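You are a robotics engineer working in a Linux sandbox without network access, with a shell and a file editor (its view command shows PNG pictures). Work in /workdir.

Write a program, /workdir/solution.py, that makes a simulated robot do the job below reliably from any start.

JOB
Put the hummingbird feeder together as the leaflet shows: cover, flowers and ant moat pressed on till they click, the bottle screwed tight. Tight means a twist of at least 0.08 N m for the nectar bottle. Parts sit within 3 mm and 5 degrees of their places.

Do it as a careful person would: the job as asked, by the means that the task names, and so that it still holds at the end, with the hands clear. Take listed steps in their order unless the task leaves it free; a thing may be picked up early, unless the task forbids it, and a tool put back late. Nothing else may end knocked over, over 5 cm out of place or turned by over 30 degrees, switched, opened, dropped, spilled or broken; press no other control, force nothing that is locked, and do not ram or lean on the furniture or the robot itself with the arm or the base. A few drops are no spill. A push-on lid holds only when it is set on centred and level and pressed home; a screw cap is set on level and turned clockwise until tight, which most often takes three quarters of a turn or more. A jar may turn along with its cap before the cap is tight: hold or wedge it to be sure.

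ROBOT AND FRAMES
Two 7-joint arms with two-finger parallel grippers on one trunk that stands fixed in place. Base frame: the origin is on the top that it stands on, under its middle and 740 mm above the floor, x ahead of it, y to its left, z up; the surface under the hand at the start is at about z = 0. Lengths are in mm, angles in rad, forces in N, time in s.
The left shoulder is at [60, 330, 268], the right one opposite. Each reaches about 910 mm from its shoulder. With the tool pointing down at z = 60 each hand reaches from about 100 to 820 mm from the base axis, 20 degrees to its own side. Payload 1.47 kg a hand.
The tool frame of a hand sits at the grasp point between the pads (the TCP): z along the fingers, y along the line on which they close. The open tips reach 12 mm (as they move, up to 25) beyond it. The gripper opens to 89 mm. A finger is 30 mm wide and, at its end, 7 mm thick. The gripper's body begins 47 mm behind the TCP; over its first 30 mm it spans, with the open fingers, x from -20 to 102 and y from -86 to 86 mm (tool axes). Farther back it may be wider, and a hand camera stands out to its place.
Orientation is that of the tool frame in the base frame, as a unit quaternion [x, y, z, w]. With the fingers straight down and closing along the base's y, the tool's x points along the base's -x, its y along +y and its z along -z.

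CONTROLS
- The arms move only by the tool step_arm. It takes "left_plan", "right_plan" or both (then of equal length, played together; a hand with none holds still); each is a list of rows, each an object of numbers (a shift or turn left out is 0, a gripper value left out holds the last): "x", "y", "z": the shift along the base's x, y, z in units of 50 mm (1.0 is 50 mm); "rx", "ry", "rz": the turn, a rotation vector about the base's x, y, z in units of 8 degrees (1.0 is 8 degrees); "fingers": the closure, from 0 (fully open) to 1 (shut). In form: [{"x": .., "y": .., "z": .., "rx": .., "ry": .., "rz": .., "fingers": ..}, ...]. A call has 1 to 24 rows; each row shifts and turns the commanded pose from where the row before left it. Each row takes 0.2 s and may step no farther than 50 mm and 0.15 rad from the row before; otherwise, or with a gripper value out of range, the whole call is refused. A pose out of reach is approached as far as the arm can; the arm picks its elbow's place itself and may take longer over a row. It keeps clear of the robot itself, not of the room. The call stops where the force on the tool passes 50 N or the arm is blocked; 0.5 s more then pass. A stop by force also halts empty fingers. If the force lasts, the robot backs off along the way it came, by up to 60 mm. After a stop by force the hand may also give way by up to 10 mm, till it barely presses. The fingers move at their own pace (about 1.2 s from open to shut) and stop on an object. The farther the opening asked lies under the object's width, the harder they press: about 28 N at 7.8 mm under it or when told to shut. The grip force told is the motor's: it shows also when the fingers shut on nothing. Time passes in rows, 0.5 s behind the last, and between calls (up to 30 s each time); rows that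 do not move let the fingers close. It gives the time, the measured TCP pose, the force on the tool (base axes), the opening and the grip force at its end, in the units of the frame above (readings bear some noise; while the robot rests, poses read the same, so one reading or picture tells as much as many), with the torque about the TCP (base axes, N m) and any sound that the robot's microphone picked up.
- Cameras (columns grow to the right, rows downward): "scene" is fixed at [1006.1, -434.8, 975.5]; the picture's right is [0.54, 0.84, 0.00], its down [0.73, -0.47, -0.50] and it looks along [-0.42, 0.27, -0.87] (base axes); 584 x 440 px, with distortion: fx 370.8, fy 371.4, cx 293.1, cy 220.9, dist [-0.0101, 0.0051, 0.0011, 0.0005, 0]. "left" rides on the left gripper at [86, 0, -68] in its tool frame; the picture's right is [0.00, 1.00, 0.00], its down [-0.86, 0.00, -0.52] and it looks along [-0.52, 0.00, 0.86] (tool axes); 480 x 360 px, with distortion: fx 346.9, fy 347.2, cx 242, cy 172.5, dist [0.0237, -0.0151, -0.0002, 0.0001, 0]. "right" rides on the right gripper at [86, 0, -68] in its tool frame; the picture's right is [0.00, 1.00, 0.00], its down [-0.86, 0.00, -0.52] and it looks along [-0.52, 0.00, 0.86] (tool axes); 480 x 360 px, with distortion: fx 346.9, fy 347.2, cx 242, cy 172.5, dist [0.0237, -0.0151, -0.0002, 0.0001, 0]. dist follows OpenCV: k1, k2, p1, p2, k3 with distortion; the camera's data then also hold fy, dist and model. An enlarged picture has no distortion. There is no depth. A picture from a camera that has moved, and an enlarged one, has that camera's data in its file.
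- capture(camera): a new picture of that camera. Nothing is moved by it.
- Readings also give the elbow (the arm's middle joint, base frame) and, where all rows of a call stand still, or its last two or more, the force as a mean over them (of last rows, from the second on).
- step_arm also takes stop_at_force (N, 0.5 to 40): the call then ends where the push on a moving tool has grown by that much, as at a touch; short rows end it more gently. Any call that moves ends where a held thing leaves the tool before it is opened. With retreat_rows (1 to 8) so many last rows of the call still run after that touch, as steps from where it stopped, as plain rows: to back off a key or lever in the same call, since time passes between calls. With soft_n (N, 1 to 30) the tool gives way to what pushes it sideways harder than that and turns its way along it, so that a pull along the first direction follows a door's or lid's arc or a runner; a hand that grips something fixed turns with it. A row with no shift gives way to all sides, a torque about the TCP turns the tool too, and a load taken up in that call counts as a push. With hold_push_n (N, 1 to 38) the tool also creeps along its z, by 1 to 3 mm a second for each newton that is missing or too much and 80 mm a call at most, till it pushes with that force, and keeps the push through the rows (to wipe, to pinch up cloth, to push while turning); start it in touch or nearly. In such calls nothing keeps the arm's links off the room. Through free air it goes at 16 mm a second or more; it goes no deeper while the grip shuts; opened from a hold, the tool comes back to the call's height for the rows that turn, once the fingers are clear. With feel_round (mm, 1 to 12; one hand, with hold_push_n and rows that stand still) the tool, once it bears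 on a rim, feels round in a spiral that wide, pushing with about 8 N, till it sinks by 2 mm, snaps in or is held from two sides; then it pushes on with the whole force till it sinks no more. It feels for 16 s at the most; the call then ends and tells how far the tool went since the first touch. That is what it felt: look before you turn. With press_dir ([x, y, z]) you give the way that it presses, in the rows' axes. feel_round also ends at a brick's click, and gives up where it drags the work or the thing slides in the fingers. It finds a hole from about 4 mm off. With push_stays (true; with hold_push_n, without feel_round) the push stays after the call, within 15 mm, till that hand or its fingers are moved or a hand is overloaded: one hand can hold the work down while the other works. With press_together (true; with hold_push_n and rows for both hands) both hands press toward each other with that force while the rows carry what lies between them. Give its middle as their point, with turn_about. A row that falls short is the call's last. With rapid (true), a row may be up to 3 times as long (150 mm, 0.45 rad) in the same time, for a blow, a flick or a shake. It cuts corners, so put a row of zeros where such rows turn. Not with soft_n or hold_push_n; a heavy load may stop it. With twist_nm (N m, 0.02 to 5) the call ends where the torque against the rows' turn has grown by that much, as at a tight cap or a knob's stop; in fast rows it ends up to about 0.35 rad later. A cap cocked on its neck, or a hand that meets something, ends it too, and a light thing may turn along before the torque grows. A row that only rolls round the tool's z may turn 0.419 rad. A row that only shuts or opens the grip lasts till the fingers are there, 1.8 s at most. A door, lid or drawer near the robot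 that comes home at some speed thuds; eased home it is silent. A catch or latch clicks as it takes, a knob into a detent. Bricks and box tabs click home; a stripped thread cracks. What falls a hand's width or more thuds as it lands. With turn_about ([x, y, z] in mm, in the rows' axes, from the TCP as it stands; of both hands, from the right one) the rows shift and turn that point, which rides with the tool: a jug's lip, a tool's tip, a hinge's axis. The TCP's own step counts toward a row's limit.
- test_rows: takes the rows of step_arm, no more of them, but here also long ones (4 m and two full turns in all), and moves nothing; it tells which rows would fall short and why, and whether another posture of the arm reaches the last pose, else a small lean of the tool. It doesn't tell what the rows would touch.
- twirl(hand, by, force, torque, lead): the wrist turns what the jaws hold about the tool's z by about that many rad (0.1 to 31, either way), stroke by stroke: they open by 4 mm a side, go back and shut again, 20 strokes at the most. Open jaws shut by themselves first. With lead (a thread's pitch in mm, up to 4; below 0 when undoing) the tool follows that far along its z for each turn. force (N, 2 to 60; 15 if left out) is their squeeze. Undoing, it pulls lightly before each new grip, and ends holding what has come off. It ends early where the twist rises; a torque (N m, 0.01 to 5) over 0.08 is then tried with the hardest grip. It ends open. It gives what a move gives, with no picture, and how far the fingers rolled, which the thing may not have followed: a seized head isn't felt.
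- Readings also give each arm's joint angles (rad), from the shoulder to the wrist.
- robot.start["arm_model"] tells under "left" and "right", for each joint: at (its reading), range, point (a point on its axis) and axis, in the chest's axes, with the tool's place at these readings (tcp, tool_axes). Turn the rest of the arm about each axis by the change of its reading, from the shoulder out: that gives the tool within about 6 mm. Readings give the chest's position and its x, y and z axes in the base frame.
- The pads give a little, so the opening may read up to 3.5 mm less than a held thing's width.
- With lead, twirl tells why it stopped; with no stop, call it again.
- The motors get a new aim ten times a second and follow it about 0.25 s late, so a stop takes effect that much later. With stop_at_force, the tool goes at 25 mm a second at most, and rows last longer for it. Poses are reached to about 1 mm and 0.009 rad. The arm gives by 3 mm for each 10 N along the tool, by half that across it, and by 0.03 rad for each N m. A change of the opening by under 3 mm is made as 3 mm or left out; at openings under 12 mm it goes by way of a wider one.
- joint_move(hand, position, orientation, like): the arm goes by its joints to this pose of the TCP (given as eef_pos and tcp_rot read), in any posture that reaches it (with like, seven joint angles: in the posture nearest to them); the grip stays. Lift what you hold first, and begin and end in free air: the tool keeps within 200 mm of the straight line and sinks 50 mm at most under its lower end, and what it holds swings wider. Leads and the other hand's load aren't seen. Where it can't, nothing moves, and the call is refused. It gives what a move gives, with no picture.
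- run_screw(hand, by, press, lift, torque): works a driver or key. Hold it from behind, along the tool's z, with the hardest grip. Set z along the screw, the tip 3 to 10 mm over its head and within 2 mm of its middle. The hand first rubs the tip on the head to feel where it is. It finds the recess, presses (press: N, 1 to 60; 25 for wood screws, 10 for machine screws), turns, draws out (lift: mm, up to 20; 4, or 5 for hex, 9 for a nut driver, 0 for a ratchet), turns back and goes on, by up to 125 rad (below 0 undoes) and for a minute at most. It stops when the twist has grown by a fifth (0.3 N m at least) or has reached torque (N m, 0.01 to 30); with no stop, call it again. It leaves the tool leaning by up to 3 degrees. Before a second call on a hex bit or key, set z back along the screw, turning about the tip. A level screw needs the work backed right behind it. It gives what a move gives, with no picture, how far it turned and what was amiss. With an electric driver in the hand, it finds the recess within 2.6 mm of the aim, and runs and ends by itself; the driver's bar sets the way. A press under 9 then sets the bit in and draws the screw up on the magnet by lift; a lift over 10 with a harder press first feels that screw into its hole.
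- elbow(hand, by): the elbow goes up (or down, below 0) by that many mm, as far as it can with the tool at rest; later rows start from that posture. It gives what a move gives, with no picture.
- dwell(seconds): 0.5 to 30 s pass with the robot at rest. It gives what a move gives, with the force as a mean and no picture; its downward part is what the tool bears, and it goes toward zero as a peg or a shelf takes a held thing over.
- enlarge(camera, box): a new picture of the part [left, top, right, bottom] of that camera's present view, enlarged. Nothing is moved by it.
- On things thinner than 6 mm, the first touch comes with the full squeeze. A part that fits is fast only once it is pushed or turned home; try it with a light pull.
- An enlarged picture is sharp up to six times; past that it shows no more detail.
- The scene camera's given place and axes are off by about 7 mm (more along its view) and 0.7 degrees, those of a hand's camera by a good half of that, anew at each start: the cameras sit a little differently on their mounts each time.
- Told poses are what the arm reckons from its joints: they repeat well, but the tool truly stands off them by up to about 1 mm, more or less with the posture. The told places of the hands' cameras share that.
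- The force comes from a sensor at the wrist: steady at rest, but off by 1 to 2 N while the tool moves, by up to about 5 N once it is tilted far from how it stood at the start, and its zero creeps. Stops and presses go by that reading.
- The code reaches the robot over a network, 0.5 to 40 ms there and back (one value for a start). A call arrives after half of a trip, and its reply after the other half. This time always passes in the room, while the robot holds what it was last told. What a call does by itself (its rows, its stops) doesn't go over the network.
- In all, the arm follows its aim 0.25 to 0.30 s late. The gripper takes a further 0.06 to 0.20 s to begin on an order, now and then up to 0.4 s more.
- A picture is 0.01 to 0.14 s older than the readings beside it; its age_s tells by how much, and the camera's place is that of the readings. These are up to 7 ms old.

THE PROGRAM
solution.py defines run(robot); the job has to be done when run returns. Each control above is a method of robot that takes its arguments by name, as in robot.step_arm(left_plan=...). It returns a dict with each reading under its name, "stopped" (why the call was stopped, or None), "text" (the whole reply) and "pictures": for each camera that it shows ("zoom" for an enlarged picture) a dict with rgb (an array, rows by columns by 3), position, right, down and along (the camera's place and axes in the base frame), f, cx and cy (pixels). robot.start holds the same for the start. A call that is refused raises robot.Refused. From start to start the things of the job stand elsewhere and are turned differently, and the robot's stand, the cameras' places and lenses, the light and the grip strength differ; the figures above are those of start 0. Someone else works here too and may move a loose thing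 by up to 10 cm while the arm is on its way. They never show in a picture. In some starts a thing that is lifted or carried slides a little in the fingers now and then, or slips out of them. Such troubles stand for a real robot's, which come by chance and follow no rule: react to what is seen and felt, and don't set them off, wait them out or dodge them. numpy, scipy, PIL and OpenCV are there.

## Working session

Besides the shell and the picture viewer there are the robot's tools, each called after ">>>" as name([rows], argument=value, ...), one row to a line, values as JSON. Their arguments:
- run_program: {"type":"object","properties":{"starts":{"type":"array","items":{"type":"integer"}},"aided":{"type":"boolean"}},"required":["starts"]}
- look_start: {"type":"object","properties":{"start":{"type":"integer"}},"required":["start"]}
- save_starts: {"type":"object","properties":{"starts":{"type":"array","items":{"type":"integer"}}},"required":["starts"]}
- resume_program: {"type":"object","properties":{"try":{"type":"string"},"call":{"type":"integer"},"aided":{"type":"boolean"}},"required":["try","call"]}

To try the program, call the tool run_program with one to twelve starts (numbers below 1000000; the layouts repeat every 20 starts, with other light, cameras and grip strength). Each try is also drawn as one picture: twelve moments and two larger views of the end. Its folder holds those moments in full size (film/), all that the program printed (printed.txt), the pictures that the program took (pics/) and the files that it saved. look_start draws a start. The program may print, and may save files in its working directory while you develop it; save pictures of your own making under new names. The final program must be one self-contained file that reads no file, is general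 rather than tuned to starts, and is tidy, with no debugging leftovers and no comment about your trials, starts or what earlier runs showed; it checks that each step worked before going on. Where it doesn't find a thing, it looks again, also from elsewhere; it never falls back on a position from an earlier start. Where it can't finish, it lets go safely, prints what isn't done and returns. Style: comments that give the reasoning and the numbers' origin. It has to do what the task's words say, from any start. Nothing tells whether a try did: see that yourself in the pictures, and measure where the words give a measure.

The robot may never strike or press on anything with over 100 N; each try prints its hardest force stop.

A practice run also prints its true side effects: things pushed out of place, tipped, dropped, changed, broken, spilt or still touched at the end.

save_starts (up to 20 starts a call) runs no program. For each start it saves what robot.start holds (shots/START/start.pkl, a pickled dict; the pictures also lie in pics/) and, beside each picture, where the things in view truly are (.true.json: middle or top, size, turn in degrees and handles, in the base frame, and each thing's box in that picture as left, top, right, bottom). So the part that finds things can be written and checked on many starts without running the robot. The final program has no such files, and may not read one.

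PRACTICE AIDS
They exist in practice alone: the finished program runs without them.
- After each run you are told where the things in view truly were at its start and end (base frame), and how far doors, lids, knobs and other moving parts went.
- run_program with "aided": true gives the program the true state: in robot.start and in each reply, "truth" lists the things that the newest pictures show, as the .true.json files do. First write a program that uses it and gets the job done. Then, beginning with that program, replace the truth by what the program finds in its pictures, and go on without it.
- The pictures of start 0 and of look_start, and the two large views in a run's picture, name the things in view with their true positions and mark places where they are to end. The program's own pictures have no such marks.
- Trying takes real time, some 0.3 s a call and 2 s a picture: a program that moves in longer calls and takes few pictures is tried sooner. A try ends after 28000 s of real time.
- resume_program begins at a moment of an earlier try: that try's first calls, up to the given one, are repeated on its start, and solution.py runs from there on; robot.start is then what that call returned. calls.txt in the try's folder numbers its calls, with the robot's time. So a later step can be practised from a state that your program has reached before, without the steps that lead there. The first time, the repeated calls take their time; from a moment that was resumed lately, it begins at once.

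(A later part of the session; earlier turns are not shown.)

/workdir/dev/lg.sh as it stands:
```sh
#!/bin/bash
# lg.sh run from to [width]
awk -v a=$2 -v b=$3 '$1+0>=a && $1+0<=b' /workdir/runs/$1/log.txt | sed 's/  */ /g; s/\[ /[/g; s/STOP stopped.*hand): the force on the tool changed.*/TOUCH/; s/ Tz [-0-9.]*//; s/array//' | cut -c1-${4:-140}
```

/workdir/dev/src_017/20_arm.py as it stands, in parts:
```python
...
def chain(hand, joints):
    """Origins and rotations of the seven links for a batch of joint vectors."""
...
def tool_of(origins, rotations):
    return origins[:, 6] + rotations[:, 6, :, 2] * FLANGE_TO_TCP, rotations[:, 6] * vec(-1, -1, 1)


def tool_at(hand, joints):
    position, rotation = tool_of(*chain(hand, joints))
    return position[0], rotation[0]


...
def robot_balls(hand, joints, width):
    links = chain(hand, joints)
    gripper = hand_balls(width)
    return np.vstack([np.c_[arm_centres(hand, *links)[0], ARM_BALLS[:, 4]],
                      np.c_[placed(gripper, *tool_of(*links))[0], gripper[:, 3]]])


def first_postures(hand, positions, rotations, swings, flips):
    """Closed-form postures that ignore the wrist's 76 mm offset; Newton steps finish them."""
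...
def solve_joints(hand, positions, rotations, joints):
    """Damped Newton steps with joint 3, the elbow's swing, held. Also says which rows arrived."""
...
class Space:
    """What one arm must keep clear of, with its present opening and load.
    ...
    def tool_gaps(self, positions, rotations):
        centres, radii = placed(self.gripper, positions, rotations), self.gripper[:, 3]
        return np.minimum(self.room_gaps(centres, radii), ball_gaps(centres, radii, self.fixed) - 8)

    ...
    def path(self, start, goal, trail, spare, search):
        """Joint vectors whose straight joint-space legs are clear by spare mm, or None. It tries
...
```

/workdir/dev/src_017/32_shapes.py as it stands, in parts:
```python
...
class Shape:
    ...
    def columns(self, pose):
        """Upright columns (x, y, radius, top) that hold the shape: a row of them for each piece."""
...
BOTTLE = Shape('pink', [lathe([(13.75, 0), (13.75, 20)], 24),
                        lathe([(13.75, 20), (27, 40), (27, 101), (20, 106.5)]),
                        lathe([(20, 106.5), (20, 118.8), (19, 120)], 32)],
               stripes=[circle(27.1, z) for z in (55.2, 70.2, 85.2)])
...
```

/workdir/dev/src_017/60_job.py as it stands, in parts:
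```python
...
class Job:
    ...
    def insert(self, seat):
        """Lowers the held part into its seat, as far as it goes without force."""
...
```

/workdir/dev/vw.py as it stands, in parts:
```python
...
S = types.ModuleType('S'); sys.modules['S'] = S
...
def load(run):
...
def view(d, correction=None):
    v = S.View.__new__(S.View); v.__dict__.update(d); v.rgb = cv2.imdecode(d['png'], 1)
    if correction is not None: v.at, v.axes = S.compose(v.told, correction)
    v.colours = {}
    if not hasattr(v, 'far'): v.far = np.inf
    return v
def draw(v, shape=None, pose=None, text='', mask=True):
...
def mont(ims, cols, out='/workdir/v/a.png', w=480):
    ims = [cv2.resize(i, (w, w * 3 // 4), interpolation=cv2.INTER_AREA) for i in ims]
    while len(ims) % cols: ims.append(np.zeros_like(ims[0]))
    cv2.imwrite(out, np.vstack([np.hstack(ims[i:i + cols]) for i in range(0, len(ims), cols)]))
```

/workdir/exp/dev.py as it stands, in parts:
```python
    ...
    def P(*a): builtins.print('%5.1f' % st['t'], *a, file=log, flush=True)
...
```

View /workdir/v/a.png

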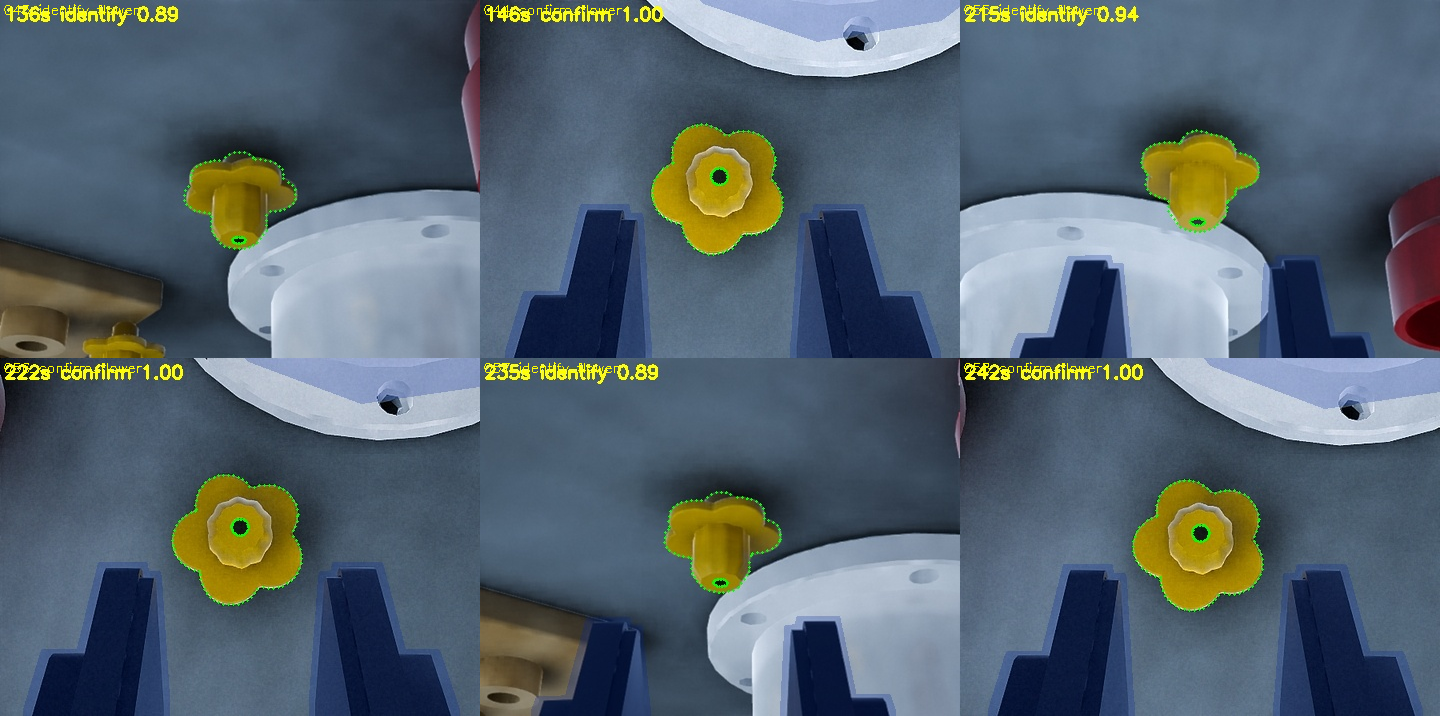

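```bash
cd /workdir && grep -h "out of reach" runs/017_start12/log.txt | head -2 | cut -c1-420; echo; grep -c "out of reach" runs/01[67]_*/log.txt | grep -v ":0"; echo; grep "out of reach" runs/01[67]_*/log.txt | sed 's/  */ /g; s/runs\///; s/\/log.txt//; s/F \[[^]]*\] Tz [-0-9.]* //; s/hand out of reach, approached as far as the arm can//' | cut -c1-230 | awk 'NR<=70'
```

```text
148.7   #132 feel<pick<bring r [ 145.7 -258.3   54.7] tilt 43 F [-0.4  0.9 -0.4] Tz 0.12 w 24.8 q7 2.85   right hand out of reach, approached as far as the arm can: row 2 (row 2: the arm would meet the robot's body; short by 17.0 mm and 0.0 rad)
224.6   #188 feel<pick<bring r [ 145.4 -258.1   54. ] tilt 43 F [-0.3  0.9 -0.3] Tz 0.11 w 24.8 q7 2.86   right hand out of reach, approached as far as the arm can: row 2 (row 2: the arm would meet the robot's body; short by 17.0 mm and 0.0 rad)

runs/017_start11/log.txt:1
runs/017_start12/log.txt:22
runs/017_start15/log.txt:3

017_start11:108.0 #87 feel<recover<persist r [ 7.8 143.7 113.6] tilt 1 w 50.1 q7 1.60 right : row 2 (row 2: the arm would meet the other arm; short by 23.0 mm and 0.0 rad)
017_start12:148.7 #132 feel<pick<bring r [ 145.7 -258.3 54.7] tilt 43 w 24.8 q7 2.85 right : row 2 (row 2: the arm would meet the robot's body; short by 17.0 mm and 0.0 rad)
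017_start12:224.6 #188 feel<pick<bring r [ 145.4 -258.1 54. ] tilt 43 w 24.8 q7 2.86 right : row 2 (row 2: the arm would meet the robot's body; short by 17.0 mm and 0.0 rad)
017_start12:244.4 #198 feel<pick<bring r [ 146.4 -258.6 54.8] tilt 43 w 24.8 q7 2.86 right : row 2 (row 2: the arm would meet the robot's body; short by 18.0 mm and 0.0 rad)
017_start12:267.0 #209 feel<pick<bring r [ 168.6 -289.1 74.4] tilt 43 w 24.8 q7 0.18 right : row 1 (row 1: the arm would meet the robot's body; short by 22.0 mm and 0.0 rad)
017_start12:295.8 #220 feel<pick<bring r [ 136.9 -250.5 79.3] tilt 29 w 24.8 q7 -0.07 right : row 1 (row 1: the arm would meet the robot's body; short by 20.0 mm and 0.0 rad)
017_start12:320.9 #230 feel<pick<bring r [ 145.7 -257.7 55.4] tilt 43 w 24.8 q7 2.86 right : row 2 (row 2: the arm would meet the robot's body; short by 18.0 mm and 0.0 rad)
017_start12:338.9 #240 feel<pick<bring r [ 146.1 -258.1 55. ] tilt 43 w 24.8 q7 2.86 right : row 2 (row 2: the arm would meet the robot's body; short by 19.0 mm and 0.0 rad)
017_start12:366.7 #253 line<pick<bring r [ 161.9 -285. 90.1] tilt 29 w 20.8 q7 0.16 right : row 1 (row 1: the arm would meet the robot's body; short by 7.0 mm and 0.017 rad)
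017_start12:367.4 #254 feel<pick<bring r [ 161.8 -285.1 89.2] tilt 28 w 20.8 q7 0.15 right : row 1 (row 1: the arm would meet the robot's body; short by 25.0 mm and 0.017 rad)
017_start12:395.3 #265 feel<pick<bring r [ 145.7 -258.2 54.6] tilt 43 w 24.8 q7 2.85 right : row 2 (row 2: the arm would meet the robot's body; short by 18.0 mm and 0.0 rad)
017_start12:415.9 #276 feel<pick<bring r [ 168.2 -288.9 73. ] tilt 43 w 24.8 q7 0.18 right : row 1 (row 1: the arm would meet the robot's body; short by 20.0 mm and 0.0 rad)
017_start12:434.4 #286 feel<pick<bring r [ 146. -258.2 56. ] tilt 43 w 24.8 q7 2.87 right : row 2 (row 2: the arm would meet the robot's body; short by 18.0 mm and 0.0 rad)
017_start12:459.6 #298 feel<pick<bring r [ 146.7 -264.6 50.7] tilt 43 w 24.8 q7 0.66 right : row 2 (row 2: the arm would meet the robot's body; short by 13.0 mm and 0.0 rad)
017_start12:486.4 #309 feel<pick<bring r [ 146.2 -257.5 55.1] tilt 43 w 24.8 q7 2.84 right : row 2 (row 2: the arm would meet the robot's body; short by 19.0 mm and 0.0 rad)
017_start12:506.6 #319 feel<pick<bring r [ 146. -258.1 54.8] tilt 43 w 24.8 q7 2.86 right : row 2 (row 2: the arm would meet the robot's body; short by 18.0 mm and 0.0 rad)
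017_start12:527.9 #329 feel<pick<bring r [ 146.5 -258.3 55.5] tilt 43 w 24.8 q7 2.85 right : row 2 (row 2: the arm would meet the robot's body; short by 18.0 mm and 0.0 rad)
017_start12:547.6 #339 feel<pick<bring r [ 146.1 -258.5 54.7] tilt 43 w 24.8 q7 2.86 right : row 2 (row 2: the arm would meet the robot's body; short by 18.0 mm and 0.0 rad)
017_start12:566.5 #349 feel<pick<bring r [ 146.4 -258.8 55.7] tilt 43 w 24.8 q7 2.85 right : row 2 (row 2: the arm would meet the robot's body; short by 19.0 mm and 0.0 rad)
017_start12:585.0 #359 feel<pick<bring r [ 145.7 -258.2 54.8] tilt 43 w 24.8 q7 2.86 right : row 2 (row 2: the arm would meet the robot's body; short by 18.0 mm and 0.0 rad)
017_start12:606.0 #369 feel<pick<bring r [ 146.6 -258.1 55.2] tilt 43 w 24.8 q7 2.85 right : row 2 (row 2: the arm would meet the robot's body; short by 19.0 mm and 0.0 rad)
017_start12:626.2 #379 feel<pick<bring r [ 145.6 -258.8 54.9] tilt 43 w 24.8 q7 2.86 right : row 2 (row 2: the arm would meet the robot's body; short by 18.0 mm and 0.0 rad)
017_start12:646.3 #389 feel<pick<bring r [ 145.9 -258.9 55. ] tilt 43 w 24.8 q7 2.85 right : row 2 (row 2: the arm would meet the robot's body; short by 19.0 mm and 0.0 rad)
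017_start15:236.1 #209 feel<pick<move l [163.1 424.3 77.4] tilt 17 w 41.3 q7 -2.37 left : row 1 (row 1: the arm would meet the robot's body; short by 24.0 mm and 0.0 rad)
017_start15:247.3 #217 feel<pick<move l [158.8 426.8 62.3] tilt 20 w 41.3 q7 0.76 left : row 1 (row 1: the arm would meet the robot's body; short by 10.0 mm and 0.0 rad)
017_start15:255.0 #224 feel<pick<move l [154.6 429.9 48.9] tilt 19 w 41.3 q7 0.82 left : row 2 (row 2: the arm would meet the robot's body; short by 18.0 mm and 0.0 rad)
```

```bash
cd /workdir && grep -h "REFUSED" runs/01[67]_*/log.txt | cut -c1-260 | sed 's/^ *[0-9.]* //' | sort | uniq -c | sort -rn | head; head -5 runs/017_start12/calls.txt | cut -c1-400
```

```text
     23 REFUSED joint_move leg<leg<reach it found no way there; nothing moved
     18 REFUSED joint_move leg<reach<carry it found no way there; nothing moved
     17 REFUSED joint_move leg<leg<leg it found no way there; nothing moved
     12 REFUSED joint_move leg<reach<pick it found no way there; nothing moved
      1 REFUSED joint_move leg<reach<park it found no way there; nothing moved
      1 REFUSED joint_move leg<reach<aim it found no way there; nothing moved
1 1.3 s step_arm
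2 2.3 s joint_move
3 4.7 s joint_move
4 6.0 s joint_move
5 6.0 s enlarge
```

```bash
cd /workdir && grep -ln "test_rows" exp/*.py dev/*.py runs/*/solution.py 2>/dev/null | head; grep -h -i -A3 "test_rows\|would fall short\|would be" runs/00[1-5]*/printed.txt 2>/dev/null | head -20 | cut -c1-400; cat build.sh; ls exp dev
```

```text
exp/e1.py
runs/004_start15/solution.py
right hand would fall short: row 1, 2 (row 1: the arm is stretched; short by 119.0 mm and 0.0 rad; no clear posture reaches the last pose from here)
70 t=13.7 p=[ 350.  -200.2  249.8] F=[0.0, 0.0, 0.1] T=[0.0, 0.0, -0.01] w=69.9 g=0.0 stop=None right joints allow a turn about the tool's z of: [6.283, -1.571]
54 t=14.9 p=[ 350.  -200.2  249.8] F=[0.0, 0.1, 0.0] T=[-0.02, 0.0, 0.0] w=54.0 g=0.0 stop=None right joints allow a turn about the tool's z of: [6.283, -1.571]
40 t=16.1 p=[ 350.  -200.2  249.8] F=[0.0, 0.1, 0.1] T=[-0.01, 0.01, 0.0] w=40.0 g=0.0 stop=None right joints allow a turn about the tool's z of: [6.283, -1.571]
#!/bin/bash
# build.sh [extra.py ...]: solution.py = src/*.py + extras
cd /workdir && cat src/*.py "$@" > solution.py && python3 -m py_compile solution.py
dev:
arm_overlay.py
ba.py
ba1.py
ba2.py
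c1.py
c2.py
c3.py
c4.py
carve.py
data.py
dims.json
e1.py
e2.py
e3.py
e4.py
fake.py
fall.sh
flt.py
g1.py
g2.npy
g2.py
g3.py
g4.py
g5.py
h1.py
h2.py
layouts.pkl
lg.sh
mk1.py
mounts.pkl
ov.py
show.py
src_016
src_017
sub.py
t.py
t2.py
t_bas.py
t_bd.py
t_blk.py
t_blk2.py
t_col.py
t_fwd.py
t_plan.py
t_r.py
t_rec.py
t_site.py
t_st.py
t_sv.py
t_v.py
tall3.pkl
vw.py

exp:
base.py
dev.py
e1.py
e2.py
e3.py
e4.py
e5.py
e6.py
e7.py
e8.py
e9.py
head.py
```

```bash
cd /workdir && cat runs/017_start14/printed.txt | head; grep -n "PRINT" runs/017_start14/log.txt | head -12 | cut -c1-200
```

```text
284 the ant moat: the left arm was stopped: stopped (left hand): the force on the tool passed its limit at 50 N (the readings are from after the stop); the commanded pose is now the measured one
354 the ant moat: no camera gets a view of that place
444 the ant moat: the right arm was stopped: stopped (right hand): the force on the tool passed its limit at 54 N (the readings are from after the stop); the commanded pose is now the measured one
463 Not done: the ant moat
240:284.2 PRINT the ant moat: the left arm was stopped: stopped (left hand): the force on the tool passed its limit at 50 N (the readings are from after the stop); the commanded pose is now the measur
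290:353.8 PRINT the ant moat: no camera gets a view of that place
372:443.8 PRINT the ant moat: the right arm was stopped: stopped (right hand): the force on the tool passed its limit at 54 N (the readings are from after the stop); the commanded pose is now the meas
390:463.2 PRINT Not done: the ant moat
```

```bash
cd /workdir && dev/lg.sh 017_start14 255 464 165 | grep -v "leg<reach<survey\|line<survey" | head -120
```

```text
262.2 #221 roll<screw<screw_in l [288.7 193.4 137.6] tilt 0 F [-2. 0. 15.5] w 54.0 q7 2.06 15 
263.2 #222 push<screw<screw_in l [287.6 193.7 137.6] tilt 0 F [1.4 -0.5 2.7] w 54.0 q7 2.06 1.5 
264.3 #223 fingers<screw<screw_in l [286.8 194.1 136.7] tilt 0 F [0.1 -0.1 0.4] w 71.5 q7 2.06 
267.4 #224 roll<screw<screw_in l [286.8 193.9 136.9] tilt 0 F [0.4 0. 0.2] w 71.5 q7 -2.24 
269.3 #225 fingers<screw<screw_in l [286.9 194. 137.1] tilt 0 F [0.1 -0.1 0.4] w 53.2 q7 -2.23 
273.4 #226 roll<screw<screw_in l [289. 193.1 135.5] tilt 0 F [-0.4 -0.2 1.2] w 53.2 q7 0.04 15 STOP stopped in row 14 (left hand): the torque grew by the amount aske
274.2 #227 roll<tighten<screw l [290.6 192. 135.4] tilt 0 F [0.5 0. 9.9] w 53.2 q7 0.13 15 
274.9 #228 roll<tighten<screw l [290.9 192.1 135.3] tilt 0 F [-2.5 -0.2 14.8] w 53.2 q7 0.22 15 
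275.6 #229 roll<tighten<screw l [291.5 191.4 135.2] tilt 0 F [0. 1. 13.8] w 53.2 q7 0.30 15 
276.6 #230 push<screw<screw_in l [289.3 192.6 135.4] tilt 0 F [1.3 -1.1 2.5] w 53.2 q7 0.30 1.5 
277.7 #231 fingers<screw<screw_in l [289. 193.4 134.2] tilt 0 F [0.3 -0.1 0.4] w 72.0 q7 0.31 
278.9 #232 line<screw<screw_in l [288.3 193.2 204.3] tilt 0 F [0.3 0. 0. ] w 72.0 q7 0.32 
281.0 #233 leg<reach<aim l [404.7 285.2 145.2] tilt 2 F [-0.2 -0.4 14.6] w 76.4 q7 0.43 
281.0 SEE identify moat v63 [386.8 293.5 27.9] tilt 0.0 low -0.2 share 0.98 err [0.8 -1.5 -0.1] tilt 0 
281.0 PLAN moat ('left', 'grip 1', ([286.1, 194.3, 152. ]), 0.0, True) cpu 0.3
282.9 #235 fingers<pick<bring l [405.1 285.6 145.6] tilt 2 F [0.3 -0.2 16.8] w 74.3 q7 0.43 
284.2 #236 leg<reach<pick l [406.8 274.1 137.5] tilt 9 F [1.1 -0.5 2.8] w 78.4 q7 0.65 STOP stopped (left hand): the force on the tool passed its limit at 50 N (the 
284.2 PRINT the ant moat: the left arm was stopped: stopped (left hand): the force on the tool passed its limit at 50 N (the readings are from after the stop); the c
286.4 #237 leg<reach<aim l [378.5 278.9 137. ] tilt 1 F [0.8 0. 0.5] w 78.4 q7 1.96 stops so far: 1, the hardest at 50 N
286.4 SEE identify moat v64 [386.4 293.5 27.9] tilt 0.0 low -0.1 share 1.00 err [0.4 -1.5 -0.1] tilt 0 
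286.4 PLAN moat ('left', 'grip 2', ([286.1, 194.3, 152. ]), 0.0, True) cpu 0.3
287.8 #239 fingers<pick<bring l [378.4 278.9 136.9] tilt 1 F [0.6 -0.2 0.4] w 69.6 q7 1.96 stops so far: 1, the hardest at 50 N
289.2 #240 leg<reach<pick l [389. 315.9 93.5] tilt 23 F [0.1 -0.1 0.3] w 69.6 q7 2.25 stops so far: 1, the hardest at 50 N
289.2 SEE confirm moat v65 [386.4 293.8 27.8] tilt 0.0 low -0.2 share 1.00 err [0.4 -1.2 -0.2] tilt 0 
290.0 #242 line<pick<bring l [390.5 311.9 84.5] tilt 23 F [0.5 0.1 0.4] w 69.6 q7 2.31 stops so far: 1, the hardest at 50 N
292.4 #243 feel<pick<bring l [386.3 295.1 41.8] tilt 23 F [0.5 0.2 0.5] w 69.6 q7 2.38 stops so far: 1, the hardest at 50 N
294.2 #244 fingers<pick<bring l [386.2 295.4 42.8] tilt 23 F [0.7 0.4 0.5] w 55.6 q7 2.38 stops so far: 1, the hardest at 50 N
295.2 #245 line<lift<pick l [386.4 295.2 97.7] tilt 23 F [0.4 0.3 0. ] w 55.6 q7 2.25 stops so far: 1, the hardest at 50 N
295.2 HAND moat v66 d [-0.3 -0.1 0.4] [0. 0.4 0.2] share 1.00 err [0.3 -0.9 -1. ] tilt 0 
296.6 #247 leg<reach<carry l [349.7 225.8 206.8] tilt 24 F [0.7 0.2 -0.1] w 55.6 q7 2.34 stops so far: 1, the hardest at 50 N
297.6 #248 leg<reach<carry l [287.1 195.1 273.3] tilt 23 F [0.4 0. 0.3] w 55.6 q7 2.48 stops so far: 1, the hardest at 50 N
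298.5 #249 leg<reach<carry l [287.8 195.2 232.9] tilt 23 F [0.3 -0.1 0.6] w 55.6 q7 2.51 stops so far: 1, the hardest at 50 N
298.5 HAND moat v67 d [-0.2 -0.1 0.3] [-0. 0.4 0.1] share 0.85 err [-0.1 -0.4 -0.9] tilt 0 
298.5 SEE track cover v68 [284. 192.8 45. ] tilt 0.0 low 30.0 share 0.23 err [3. 47.8 -7. ] tilt 7 LOW
300.9 #252 leg<reach<park l [190.4 494.7 597.9] tilt 0 F [0.3 0.2 0.3] w 55.6 q7 1.92 stops so far: 1, the hardest at 50 N
301.9 #253 leg<reach<park l [190.6 494.5 558. ] tilt 0 F [0.6 0.3 0. ] w 55.6 q7 1.91 stops so far: 1, the hardest at 50 N
304.4 #254 leg<reach<aim r [367.1 147.7 148.1] tilt 27 F [0.2 0.8 -0.4] w 50.0 q7 1.11 stops so far: 1, the hardest at 50 N
304.4 SEE identify cover v69 [304.3 149. 45. ] tilt 0.0 low 30.0 share 0.32 err [23.3 4. -7. ] tilt 7 LOW
305.9 #256 leg<reach<aim r [441.2 104.6 240.8] tilt 13 F [0.2 0.5 -0.5] w 50.0 q7 1.23 stops so far: 1, the hardest at 50 N
305.9 SPOT cover [292.1 160.3 45. ] v70
308.1 #258 leg<reach<aim r [325. 217.1 168.3] tilt 13 F [-0.4 -0.1 0. ] w 50.0 q7 0.07 stops so far: 1, the hardest at 50 N
308.1 SEE identify cover v71 [281.8 166.9 45. ] tilt 0.0 low 30.0 share 0.46 err [0.8 21.9 -7. ] tilt 7 LOW
309.8 #260 leg<reach<aim r [385.5 251. 277.9] tilt 1 F [0.3 0. -0.4] w 50.0 q7 0.55 stops so far: 1, the hardest at 50 N
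309.8 SPOT cover [300.1 152.3 45. ] v72
312.1 #262 leg<reach<aim r [267.8 208.9 168.1] tilt 13 F [-0.1 -0.5 0. ] w 50.0 q7 -0.76 stops so far: 1, the hardest at 50 N
312.1 SEE identify cover v73 [267. 172.7 45. ] tilt 0.0 low 30.0 share 0.34 err [-14. 27.7 -7. ] tilt 7 LOW
331.2 #281 leg<reach<park r [247.7 -421.2 558.7] tilt 0 F [0.2 0.5 -0.8] w 50.0 q7 -2.52 stops so far: 1, the hardest at 50 N
349.1 SPOT cover [-266. 470. 45.] v89
352.8 #298 leg<reach<park l [191.3 494.3 597.7] tilt 0 F [0.6 0.1 0.1] w 55.6 q7 1.92 stops so far: 1, the hardest at 50 N
353.8 #299 leg<reach<park l [190.9 494.4 557.8] tilt 0 F [0.7 -0.1 0.3] w 55.6 q7 1.91 stops so far: 1, the hardest at 50 N
353.8 PRINT the ant moat: no camera gets a view of that place
354.6 #300 leg<reach<park r [249.1 -421.4 558.7] tilt 0 F [-0.1 0.1 -0.5] w 50.0 q7 -2.52 stops so far: 1, the hardest at 50 N
354.6 REFUSED joint_move leg<reach<carry it found no way there; nothing moved
356.2 #301 leg<leg<reach l [405. 390.1 329.3] tilt 13 F [0.1 0.2 0.1] w 55.6 q7 2.28 stops so far: 1, the hardest at 50 N
357.6 #302 leg<leg<reach l [327.3 195.3 81.8] tilt 22 F [1.9 0.6 3.1] w 55.6 q7 2.66 stops so far: 1, the hardest at 50 N
358.6 #303 feel<put_down<recover l [327. 195.3 80. ] tilt 23 F [0.9 0.9 3.3] w 55.6 q7 2.66 TOUCH
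359.8 #304 fingers<release<put_down l [326.8 195.2 79.8] tilt 23 F [0.7 -0.1 0.7] w 69.6 q7 2.66 stops so far: 1, the hardest at 50 N
360.9 #305 line<release<put_down l [346.4 203.7 130.9] tilt 23 F [0.7 0. 0.6] w 69.6 q7 2.64 stops so far: 1, the hardest at 50 N
363.1 #306 leg<reach<aim l [311.3 203.4 136.6] tilt 1 F [0.8 0.2 0.3] w 69.6 q7 2.56 stops so far: 1, the hardest at 50 N
363.1 SEE identify moat v90 [359.7 191.2 26.9] tilt 90.0 low -0.0 share 0.99 err [0.7 0.2 -1.1] tilt 90 
363.1 PLAN moat None cpu 0.1
363.1 PLAN moat ('left', 'grip 3', ([400., 135., 0.]), 0.0, False) cpu 0.1
364.2 #308 fingers<pick<move l [311.4 203.6 136.8] tilt 1 F [0.8 0.1 0.3] w 69.6 q7 2.56 stops so far: 1, the hardest at 50 N
367.3 #309 leg<reach<pick l [405. 219.9 69.7] tilt 44 F [0.7 0.1 1. ] w 69.6 q7 2.62 stops so far: 1, the hardest at 50 N
367.3 SEE confirm moat v91 [359.7 190.5 27.1] tilt 90.0 low 0.1 share 0.97 err [0.7 -0.5 -0.9] tilt 90 
368.1 #311 line<pick<move l [399.1 215.3 62.8] tilt 44 F [0.9 -0.1 0.8] w 69.6 q7 2.62 stops so far: 1, the hardest at 50 N
370.5 #312 feel<pick<move l [372.2 198.6 29.5] tilt 44 F [0.8 -0.1 0.9] w 69.6 q7 2.63 stops so far: 1, the hardest at 50 N
372.3 #313 fingers<pick<move l [372.3 198.7 29.8] tilt 44 F [0.9 -0.2 1.1] w 55.2 q7 2.64 stops so far: 1, the hardest at 50 N
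373.3 #314 line<lift<pick l [372. 198.9 85.4] tilt 44 F [0.7 0. 0.8] w 55.2 q7 2.63 stops so far: 1, the hardest at 50 N
373.3 HAND moat v92 d [0.2 0.1 -0.8] [-0.1 -5.5 -0.3] share 0.97 err [1.8 0.5 -0.1] tilt 90 
375.6 #316 leg<reach<carry l [361.7 202.8 164.9] tilt 32 F [0.4 0.1 0.4] w 55.2 q7 1.71 stops so far: 1, the hardest at 50 N
377.5 #317 leg<reach<carry l [399.9 134.6 80.6] tilt 41 F [1.1 -0.2 -0.2] w 55.2 q7 0.63 stops so far: 1, the hardest at 50 N
379.8 #318 feel<put_down<move l [400.2 134.7 45.3] tilt 40 F [0.4 -0.2 0.9] w 55.2 q7 0.57 TOUCH
380.9 #319 fingers<release<put_down l [400.1 134.7 45.2] tilt 40 F [0.8 0.1 -0.2] w 70.4 q7 0.57 stops so far: 1, the hardest at 50 N
381.9 #320 line<release<put_down l [386.7 101.4 86.8] tilt 40 F [0.8 -0.3 0.2] w 70.4 q7 0.61 stops so far: 1, the hardest at 50 N
383.4 #321 leg<reach<aim l [415.9 126.8 136.9] tilt 1 F [1. 0.4 0.1] w 70.4 q7 -0.00 stops so far: 1, the hardest at 50 N
383.4 SEE identify moat v93 [399.3 133.5 27.9] tilt 0.0 low -0.1 share 0.99 err [0.3 -1.5 -0.1] tilt 0 
383.4 PLAN moat None cpu 0.7
383.4 PLAN moat ('left', 'grip 0', ([340., 165., 0.]), 0.0, False) cpu 0.1
385.2 #323 fingers<pick<move l [415.9 126.7 136.8] tilt 1 F [0.7 -0.1 0. ] w 70.4 q7 -0.00 stops so far: 1, the hardest at 50 N
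386.2 #324 leg<reach<pick l [399.2 133.7 93.8] tilt 0 F [0.7 -0.1 0.2] w 70.4 q7 0.01 stops so far: 1, the hardest at 50 N
386.2 SEE confirm moat v94 [399. 133.1 27.8] tilt 0.0 low -0.2 share 0.99 err [-0. -1.9 -0.2] tilt 0 
387.2 #326 line<pick<move l [399.2 132.7 83.8] tilt 0 F [0.8 -0.2 0.5] w 70.4 q7 0.10 stops so far: 1, the hardest at 50 N
389.5 #327 feel<pick<move l [398.6 133.8 38.9] tilt 0 F [0.8 0. 0.3] w 70.4 q7 0.12 stops so far: 1, the hardest at 50 N
391.4 #328 fingers<pick<move l [399.3 133.4 39.1] tilt 0 F [0.8 -0.3 0.6] w 54.5 q7 0.13 stops so far: 1, the hardest at 50 N
392.4 #329 line<lift<pick l [399.4 133.4 93.9] tilt 0 F [1. 0. 0.] w 54.5 q7 0.11 stops so far: 1, the hardest at 50 N
392.4 HAND moat v95 d [-0.9 -0.1 0.5] [0. 0.3 0. ] share 0.89 err [-0.8 -1.1 -1. ] tilt 0 
393.6 #331 leg<reach<carry l [341.2 164.3 77.2] tilt 0 F [0.9 0. 0. ] w 54.5 q7 0.23 stops so far: 1, the hardest at 50 N
394.7 #332 feel<put_down<move l [341.8 164. 75.5] tilt 0 F [1.4 -0.3 2. ] w 54.5 q7 0.24 TOUCH
395.8 #333 fingers<release<put_down l [341.1 164.4 75.1] tilt 0 F [0.8 -0.1 0.1] w 70.4 q7 0.24 stops so far: 1, the hardest at 50 N
396.7 #334 line<release<put_down l [341.1 164.1 130.7] tilt 0 F [0.9 0. 0.4] w 70.4 q7 0.23 stops so far: 1, the hardest at 50 N
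399.0 #335 leg<reach<aim l [332.7 149.5 137.7] tilt 1 F [0.7 0. 0.1] w 70.4 q7 1.54 stops so far: 1, the hardest at 50 N
399.0 SEE identify moat v96 [366.4 172. 28. ] tilt 79.1 low -0.7 share 0.89 err [0.4 -0. -2. ] tilt 79 
399.0 PLAN moat None cpu 0.2
399.0 PLAN moat ('left', 'grip 4', ([385., 105., 0.]), 0.0, False) cpu 0.1
400.2 #337 fingers<pick<move l [332.9 149.4 136.8] tilt 1 F [0.7 0.1 0.1] w 70.4 q7 1.54 stops so far: 1, the hardest at 50 N
403.3 #338 leg<reach<pick l [408.9 185.9 79.7] tilt 33 F [0.7 -0.3 0.7] w 70.4 q7 -0.38 stops so far: 1, the hardest at 50 N
403.3 SEE confirm moat v97 [366.1 171.1 28.8] tilt 79.1 low 0.0 share 0.78 err [0.1 -0.9 -1.2] tilt 79 
404.1 #340 line<pick<move l [403. 184.6 73. ] tilt 33 F [0.9 0. 0.6] w 70.4 q7 -0.39 stops so far: 1, the hardest at 50 N
406.5 #341 feel<pick<move l [379.1 175.9 34.6] tilt 33 F [1. 0.1 0.8] w 70.4 q7 -0.38 stops so far: 1, the hardest at 50 N
408.4 #342 fingers<pick<move l [378.9 176.1 34.5] tilt 33 F [0.6 0.1 0.9] w 54.7 q7 -0.38 stops so far: 1, the hardest at 50 N
409.4 #343 line<lift<pick l [379.1 175.8 89.4] tilt 33 F [0.7 -0.3 0.2] w 54.7 q7 -0.43 stops so far: 1, the hardest at 50 N
409.4 HAND moat v98 d [1.1 0.1 -0. ] [0. -0.1 -0. ] share 0.71 err [0.6 -1.1 -1.1] tilt 81 
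410.5 #345 leg<reach<carry l [379.5 175.8 130. ] tilt 33 F [0.7 0. 0.4] w 54.7 q7 -0.46 stops so far: 1, the hardest at 50 N
413.8 #346 leg<reach<carry l [384.1 101.5 119.4] tilt 46 F [1.6 -0.3 -0.3] w 54.7 q7 -2.52 stops so far: 1, the hardest at 50 N
414.7 #347 leg<reach<carry l [384.2 101.4 79.5] tilt 46 F [1.1 -0.2 -0.1] w 54.7 q7 -2.58 stops so far: 1, the hardest at 50 N
417.1 #348 feel<put_down<move l [383.6 101.9 42.5] tilt 46 F [1. 0.1 0.8] w 54.7 q7 -2.64 TOUCH
418.3 #349 fingers<release<put_down l [383.6 101.9 42.4] tilt 46 F [1.1 -0.2 0. ] w 69.6 q7 -2.64 stops so far: 1, the hardest at 50 N
419.2 #350 line<release<put_down l [368.2 65.2 81.5] tilt 46 F [1.3 -0.3 0.3] w 69.6 q7 -2.61 stops so far: 1, the hardest at 50 N
420.7 #351 leg<reach<aim l [377.1 120.2 137. ] tilt 1 F [0.5 0.1 0.1] w 69.6 q7 -2.68 stops so far: 1, the hardest at 50 N
420.7 SEE identify moat v99 [383.8 103.8 27.8] tilt 0.0 low -0.2 share 0.99 err [-1.2 -1.2 -0.2] tilt 0 
420.7 PLAN moat None cpu 0.8
420.7 PLAN moat ('right', 'grip 0', ([355., 165., 0.]), 0.0, False) cpu 0.1
424.2 #353 leg<reach<park l [190.7 494.5 558.6] tilt 0 F [0.8 0. 0.2] w 69.6 q7 -2.24 stops so far: 1, the hardest at 50 N
425.4 #354 fingers<pick<move r [249.1 -421.4 558.6] tilt 0 F [-0.2 -0.1 -0.3] w 70.0 q7 -2.51 stops so far: 1, the hardest at 50 N
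427.7 #355 leg<reach<pick r [383.2 104. 93.4] tilt 0 F [0.1 0.5 -0.6] w 70.0 q7 -2.45 stops so far: 1, the hardest at 50 N
427.7 SEE confirm moat v100 [384.1 104.7 27.9] tilt 0.0 low -0.1 share 1.00 err [-0.9 -0.3 -0.1] tilt 0 
428.5 #357 line<pick<move r [384.3 104.4 84.3] tilt 0 F [0.1 0.2 -0.1] w 70.0 q7 -2.49 stops so far: 1, the hardest at 50 N
430.9 #358 feel<pick<move r [384.3 104.5 38.5] tilt 0 F [-0.2 0.2 -0.3] w 70.0 q7 -2.48 stops so far: 1, the hardest at 50 N
432.8 #359 fingers<pick<move r [384.2 104.6 38.7] tilt 0 F [-0.1 0.3 0.2] w 55.6 q7 -2.48 stops so far: 1, the hardest at 50 N
```

```bash
cd /workdir && grep -m1 leaflet runs/017_start14/log.txt; ls runs/017_start14/film; python3 - <<'E'
import sys; sys.path.insert(0,'dev')
from vw import *
V,F=load('017_start14')
ims=[draw(view(V[i]),text=str(i)+' %.0f'%V[i]['t'],mask=False) for i in (62,63,64,68,70,72)]
mont(ims,3)
for i in (62,63,64,68): print(i,[(t['name'][:14],np.round(t['centre']).tolist(),t['tilt']) for t in V[i]['truth']])
E
```

```text
 33.0 leaflet [[519.0, 472.0, 0.0], [533.0, 33.0, 0.0], [692.0, 38.0, 276.0], [677.0, 477.0, 276.0]] tall 279
00_0s.png
01_23s.png
02_54s.png
03_79s.png
04_102s.png
05_129s.png
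06_153s.png
07_194s.png
08_247s.png
09_308s.png
10_381s.png
11_463s.png
62 [('feeder basin', [286.0, 195.0, 20.0], 0), ('perch ring', [285.0, 195.0, 28.0], 0), ('feeder cover', [286.0, 195.0, 45.0], 0), ('plastic flower', [329.0, 196.0, 58.0], 0), ('plastic flower', [285.0, 238.0, 58.0], 0), ('plastic flower', [286.0, 152.0, 58.0], 0), ('plastic flower', [243.0, 194.0, 58.0], 0), ('nectar bottle', [286.0, 195.0, 113.0], 0), ('ant moat', [386.0, 295.0, 28.0], 0), ('feeder leaflet', [626.0, 254.0, 133.0], 0), ('drying board', [269.0, 516.0, 28.0], 0)]
63 [('feeder basin', [312.0, 195.0, 48.0], 38), ('perch ring', [314.0, 198.0, 55.0], 38), ('feeder cover', [322.0, 206.0, 67.0], 38), ('plastic flower', [364.0, 217.0, 55.0], 38), ('plastic flower', [314.0, 250.0, 62.0], 38), ('plastic flower', [342.0, 174.0, 92.0], 38), ('plastic flower', [291.0, 207.0, 99.0], 38), ('nectar bottle', [347.0, 234.0, 114.0], 38), ('ant moat', [386.0, 295.0, 28.0], 0), ('feeder leaflet', [626.0, 254.0, 133.0], 0), ('drying board', [269.0, 516.0, 28.0], 0)]
64 [('feeder basin', [275.0, 157.0, 20.0], 0), ('perch ring', [275.0, 156.0, 28.0], 0), ('feeder cover', [281.0, 145.0, 52.0], 7), ('plastic flower', [324.0, 153.0, 63.0], 7), ('plastic flower', [273.0, 185.0, 69.0], 7), ('plastic flower', [291.0, 102.0, 59.0], 7), ('plastic flower', [240.0, 134.0, 65.0], 7), ('nectar bottle', [284.0, 138.0, 111.0], 7), ('ant moat', [386.0, 295.0, 28.0], 0), ('feeder leaflet', [626.0, 254.0, 133.0], 0), ('drying board', [269.0, 516.0, 28.0], 0)]
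68 [('feeder basin', [275.0, 157.0, 20.0], 0), ('perch ring', [275.0, 156.0, 28.0], 0), ('feeder cover', [281.0, 145.0, 52.0], 7), ('plastic flower', [324.0, 153.0, 63.0], 7), ('plastic flower', [273.0, 185.0, 69.0], 7), ('plastic flower', [291.0, 102.0, 59.0], 7), ('plastic flower', [240.0, 134.0, 65.0], 7), ('nectar bottle', [284.0, 138.0, 111.0], 7), ('ant moat', [286.0, 195.0, 218.0], 0), ('feeder leaflet', [626.0, 254.0, 133.0], 0), ('drying board', [269.0, 516.0, 28.0], 0)]
```

View /workdir/v/a.png

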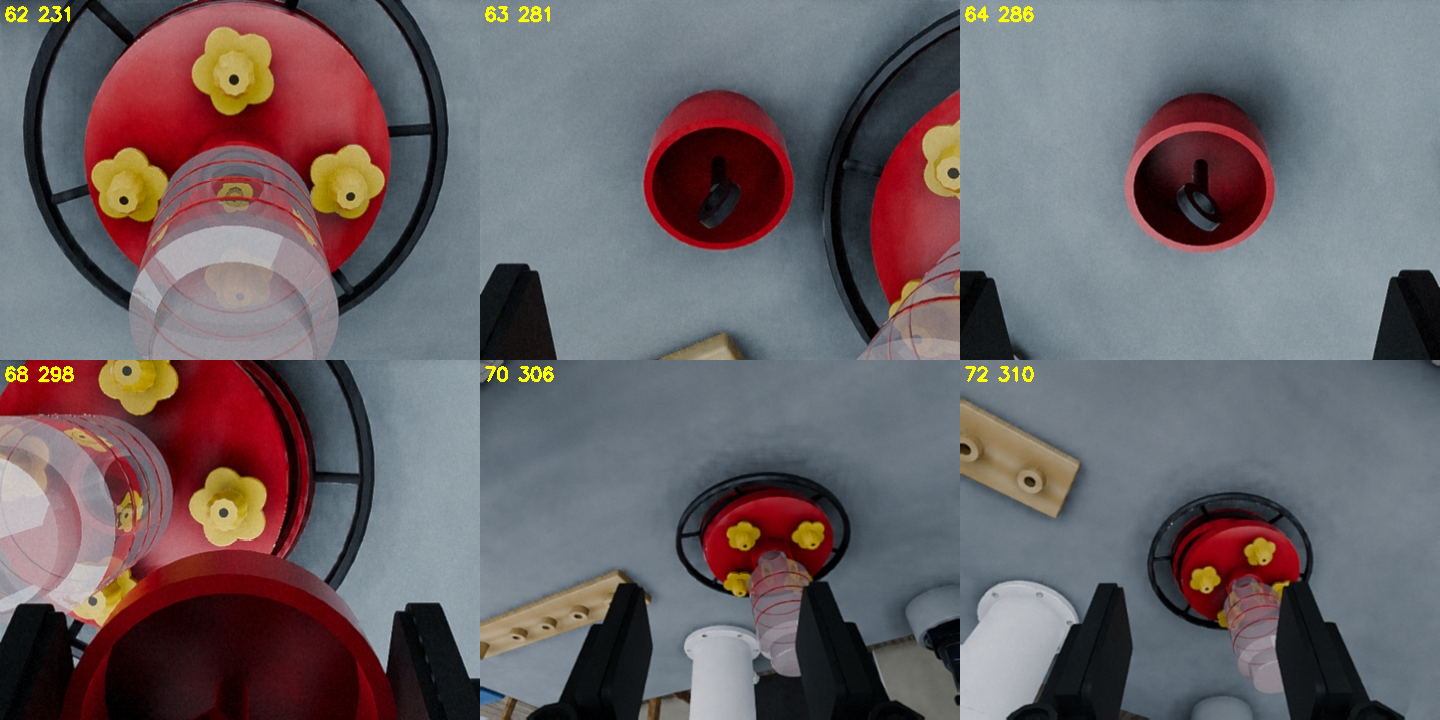

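View /workdir/runs/017_start14/film.png

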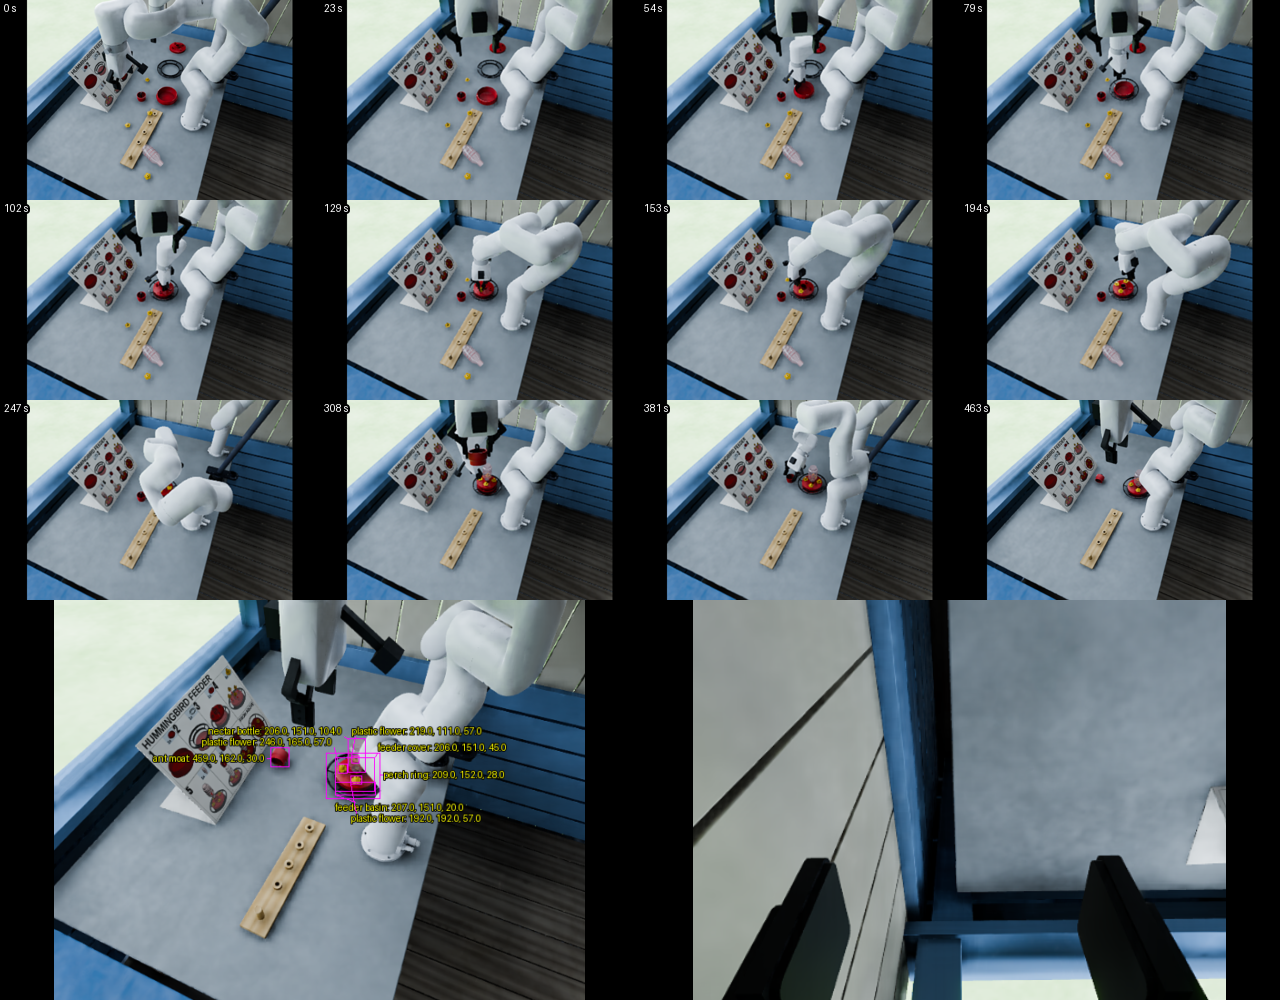

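```bash
cd /workdir && cat > dev/t_leg.py <<'E'
import sys; sys.path.insert(0,'dev')
from vw import *
V,F=load('017_start14')
def joints_of(d,hand):
    # recover joints from the tool pose and the stored balls
    at,R=d['tool']; best=None
    for sw in np.linspace(-1.5,1.5,61):
      for fl in (1.,-1.):
        j=S.first_postures(hand,at[None],R[None],np.array([sw]),np.array([fl])); j,ok=S.solve_joints(hand,at[None],R[None],j)
        e=np.abs(S.robot_balls(hand,j[0],d['width'])[:24,:3]-d['balls'][hand][:24,:3]).max()
        if best is None or e<best[0]: best=(e,j[0])
    return best
e,q1=joints_of(V[63],'left'); print(e,q1,V[63]['tool'])
e,q0=joints_of(V[62],'left'); print(e,q0,V[62]['tool'][0])
q0[6]=-0.32; R=S.tool_at('left',q0)[1]
q0,ok=S.solve_joints('left',np.array([[288.3,193.2,204.3]]),R[None],q0[None]); q0=q0[0]; print(q0,R)
cols=S.BOTTLE.columns((np.array([284,192.8,44.5]),np.eye(3))); print(cols)
sp=S.Space('left',72,cols,S.MAST_BALLS,np.array([[0,0,2000.]]))
Q=np.linspace(q0,q1,12); P,Rs=S.tool_of(*S.chain('left',Q))
L=np.linspace(P[0],P[-1],12)
print(np.c_[P,sp.tool_gaps(P,Rs),L,sp.tool_gaps(L,Rs)])
E
python3 dev/t_leg.py
```

```text
1.1556549373930238 [ 0.11 -0.31  0.    2.62  0.04  0.81 -0.43] (array([404.32, 285.14, 144.84]), array([[ 0.87, -0.5 ,  0.02],
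       [-0.5 , -0.87, -0.03],
       [ 0.03,  0.02, -1.  ]]))
0.7312331262064902 [ 1.08 -0.83 -0.45  2.68 -0.34  1.25  0.87] [285.01 193.99 216.18]
[ 1.05 -0.8  -0.45  2.71 -0.34  1.2  -0.34] [[ 0.37 -0.93  0.  ]
 [-0.93 -0.37 -0.  ]
 [ 0.    0.   -1.  ]]
[[284.   192.8   13.63  64.5 ]
 [284.   192.8   26.94 151.  ]
 [284.   192.8   19.9  164.5 ]]
[[288.3  193.2  204.3   26.22 288.3  193.2  204.3   26.22]
 [299.28 197.89 203.28  20.88 298.85 201.56 198.89  16.38]
 [310.4  203.16 201.32  18.37 309.39 209.92 193.49  10.54]
 [321.61 209.08 198.42  15.3  319.94 218.27 188.08   4.97]
 [332.84 215.73 194.59  11.38 330.49 226.63 182.68  -0.41]
 [344.01 223.15 189.86   8.61 341.04 234.99 177.27   5.02]
 [355.03 231.4  184.26  16.98 351.58 243.35 171.86  14.5 ]
 [365.81 240.49 177.82  25.68 362.13 251.71 166.46  20.33]
 [376.23 250.43 170.59  33.46 372.68 260.07 161.05  27.69]
 [386.18 261.21 162.64  41.43 383.23 268.42 155.65  38.68]
 [395.58 272.79 154.03  50.94 393.77 276.78 150.24  49.26]
 [404.32 285.14 144.84  61.72 404.32 285.14 144.84  61.72]]
```

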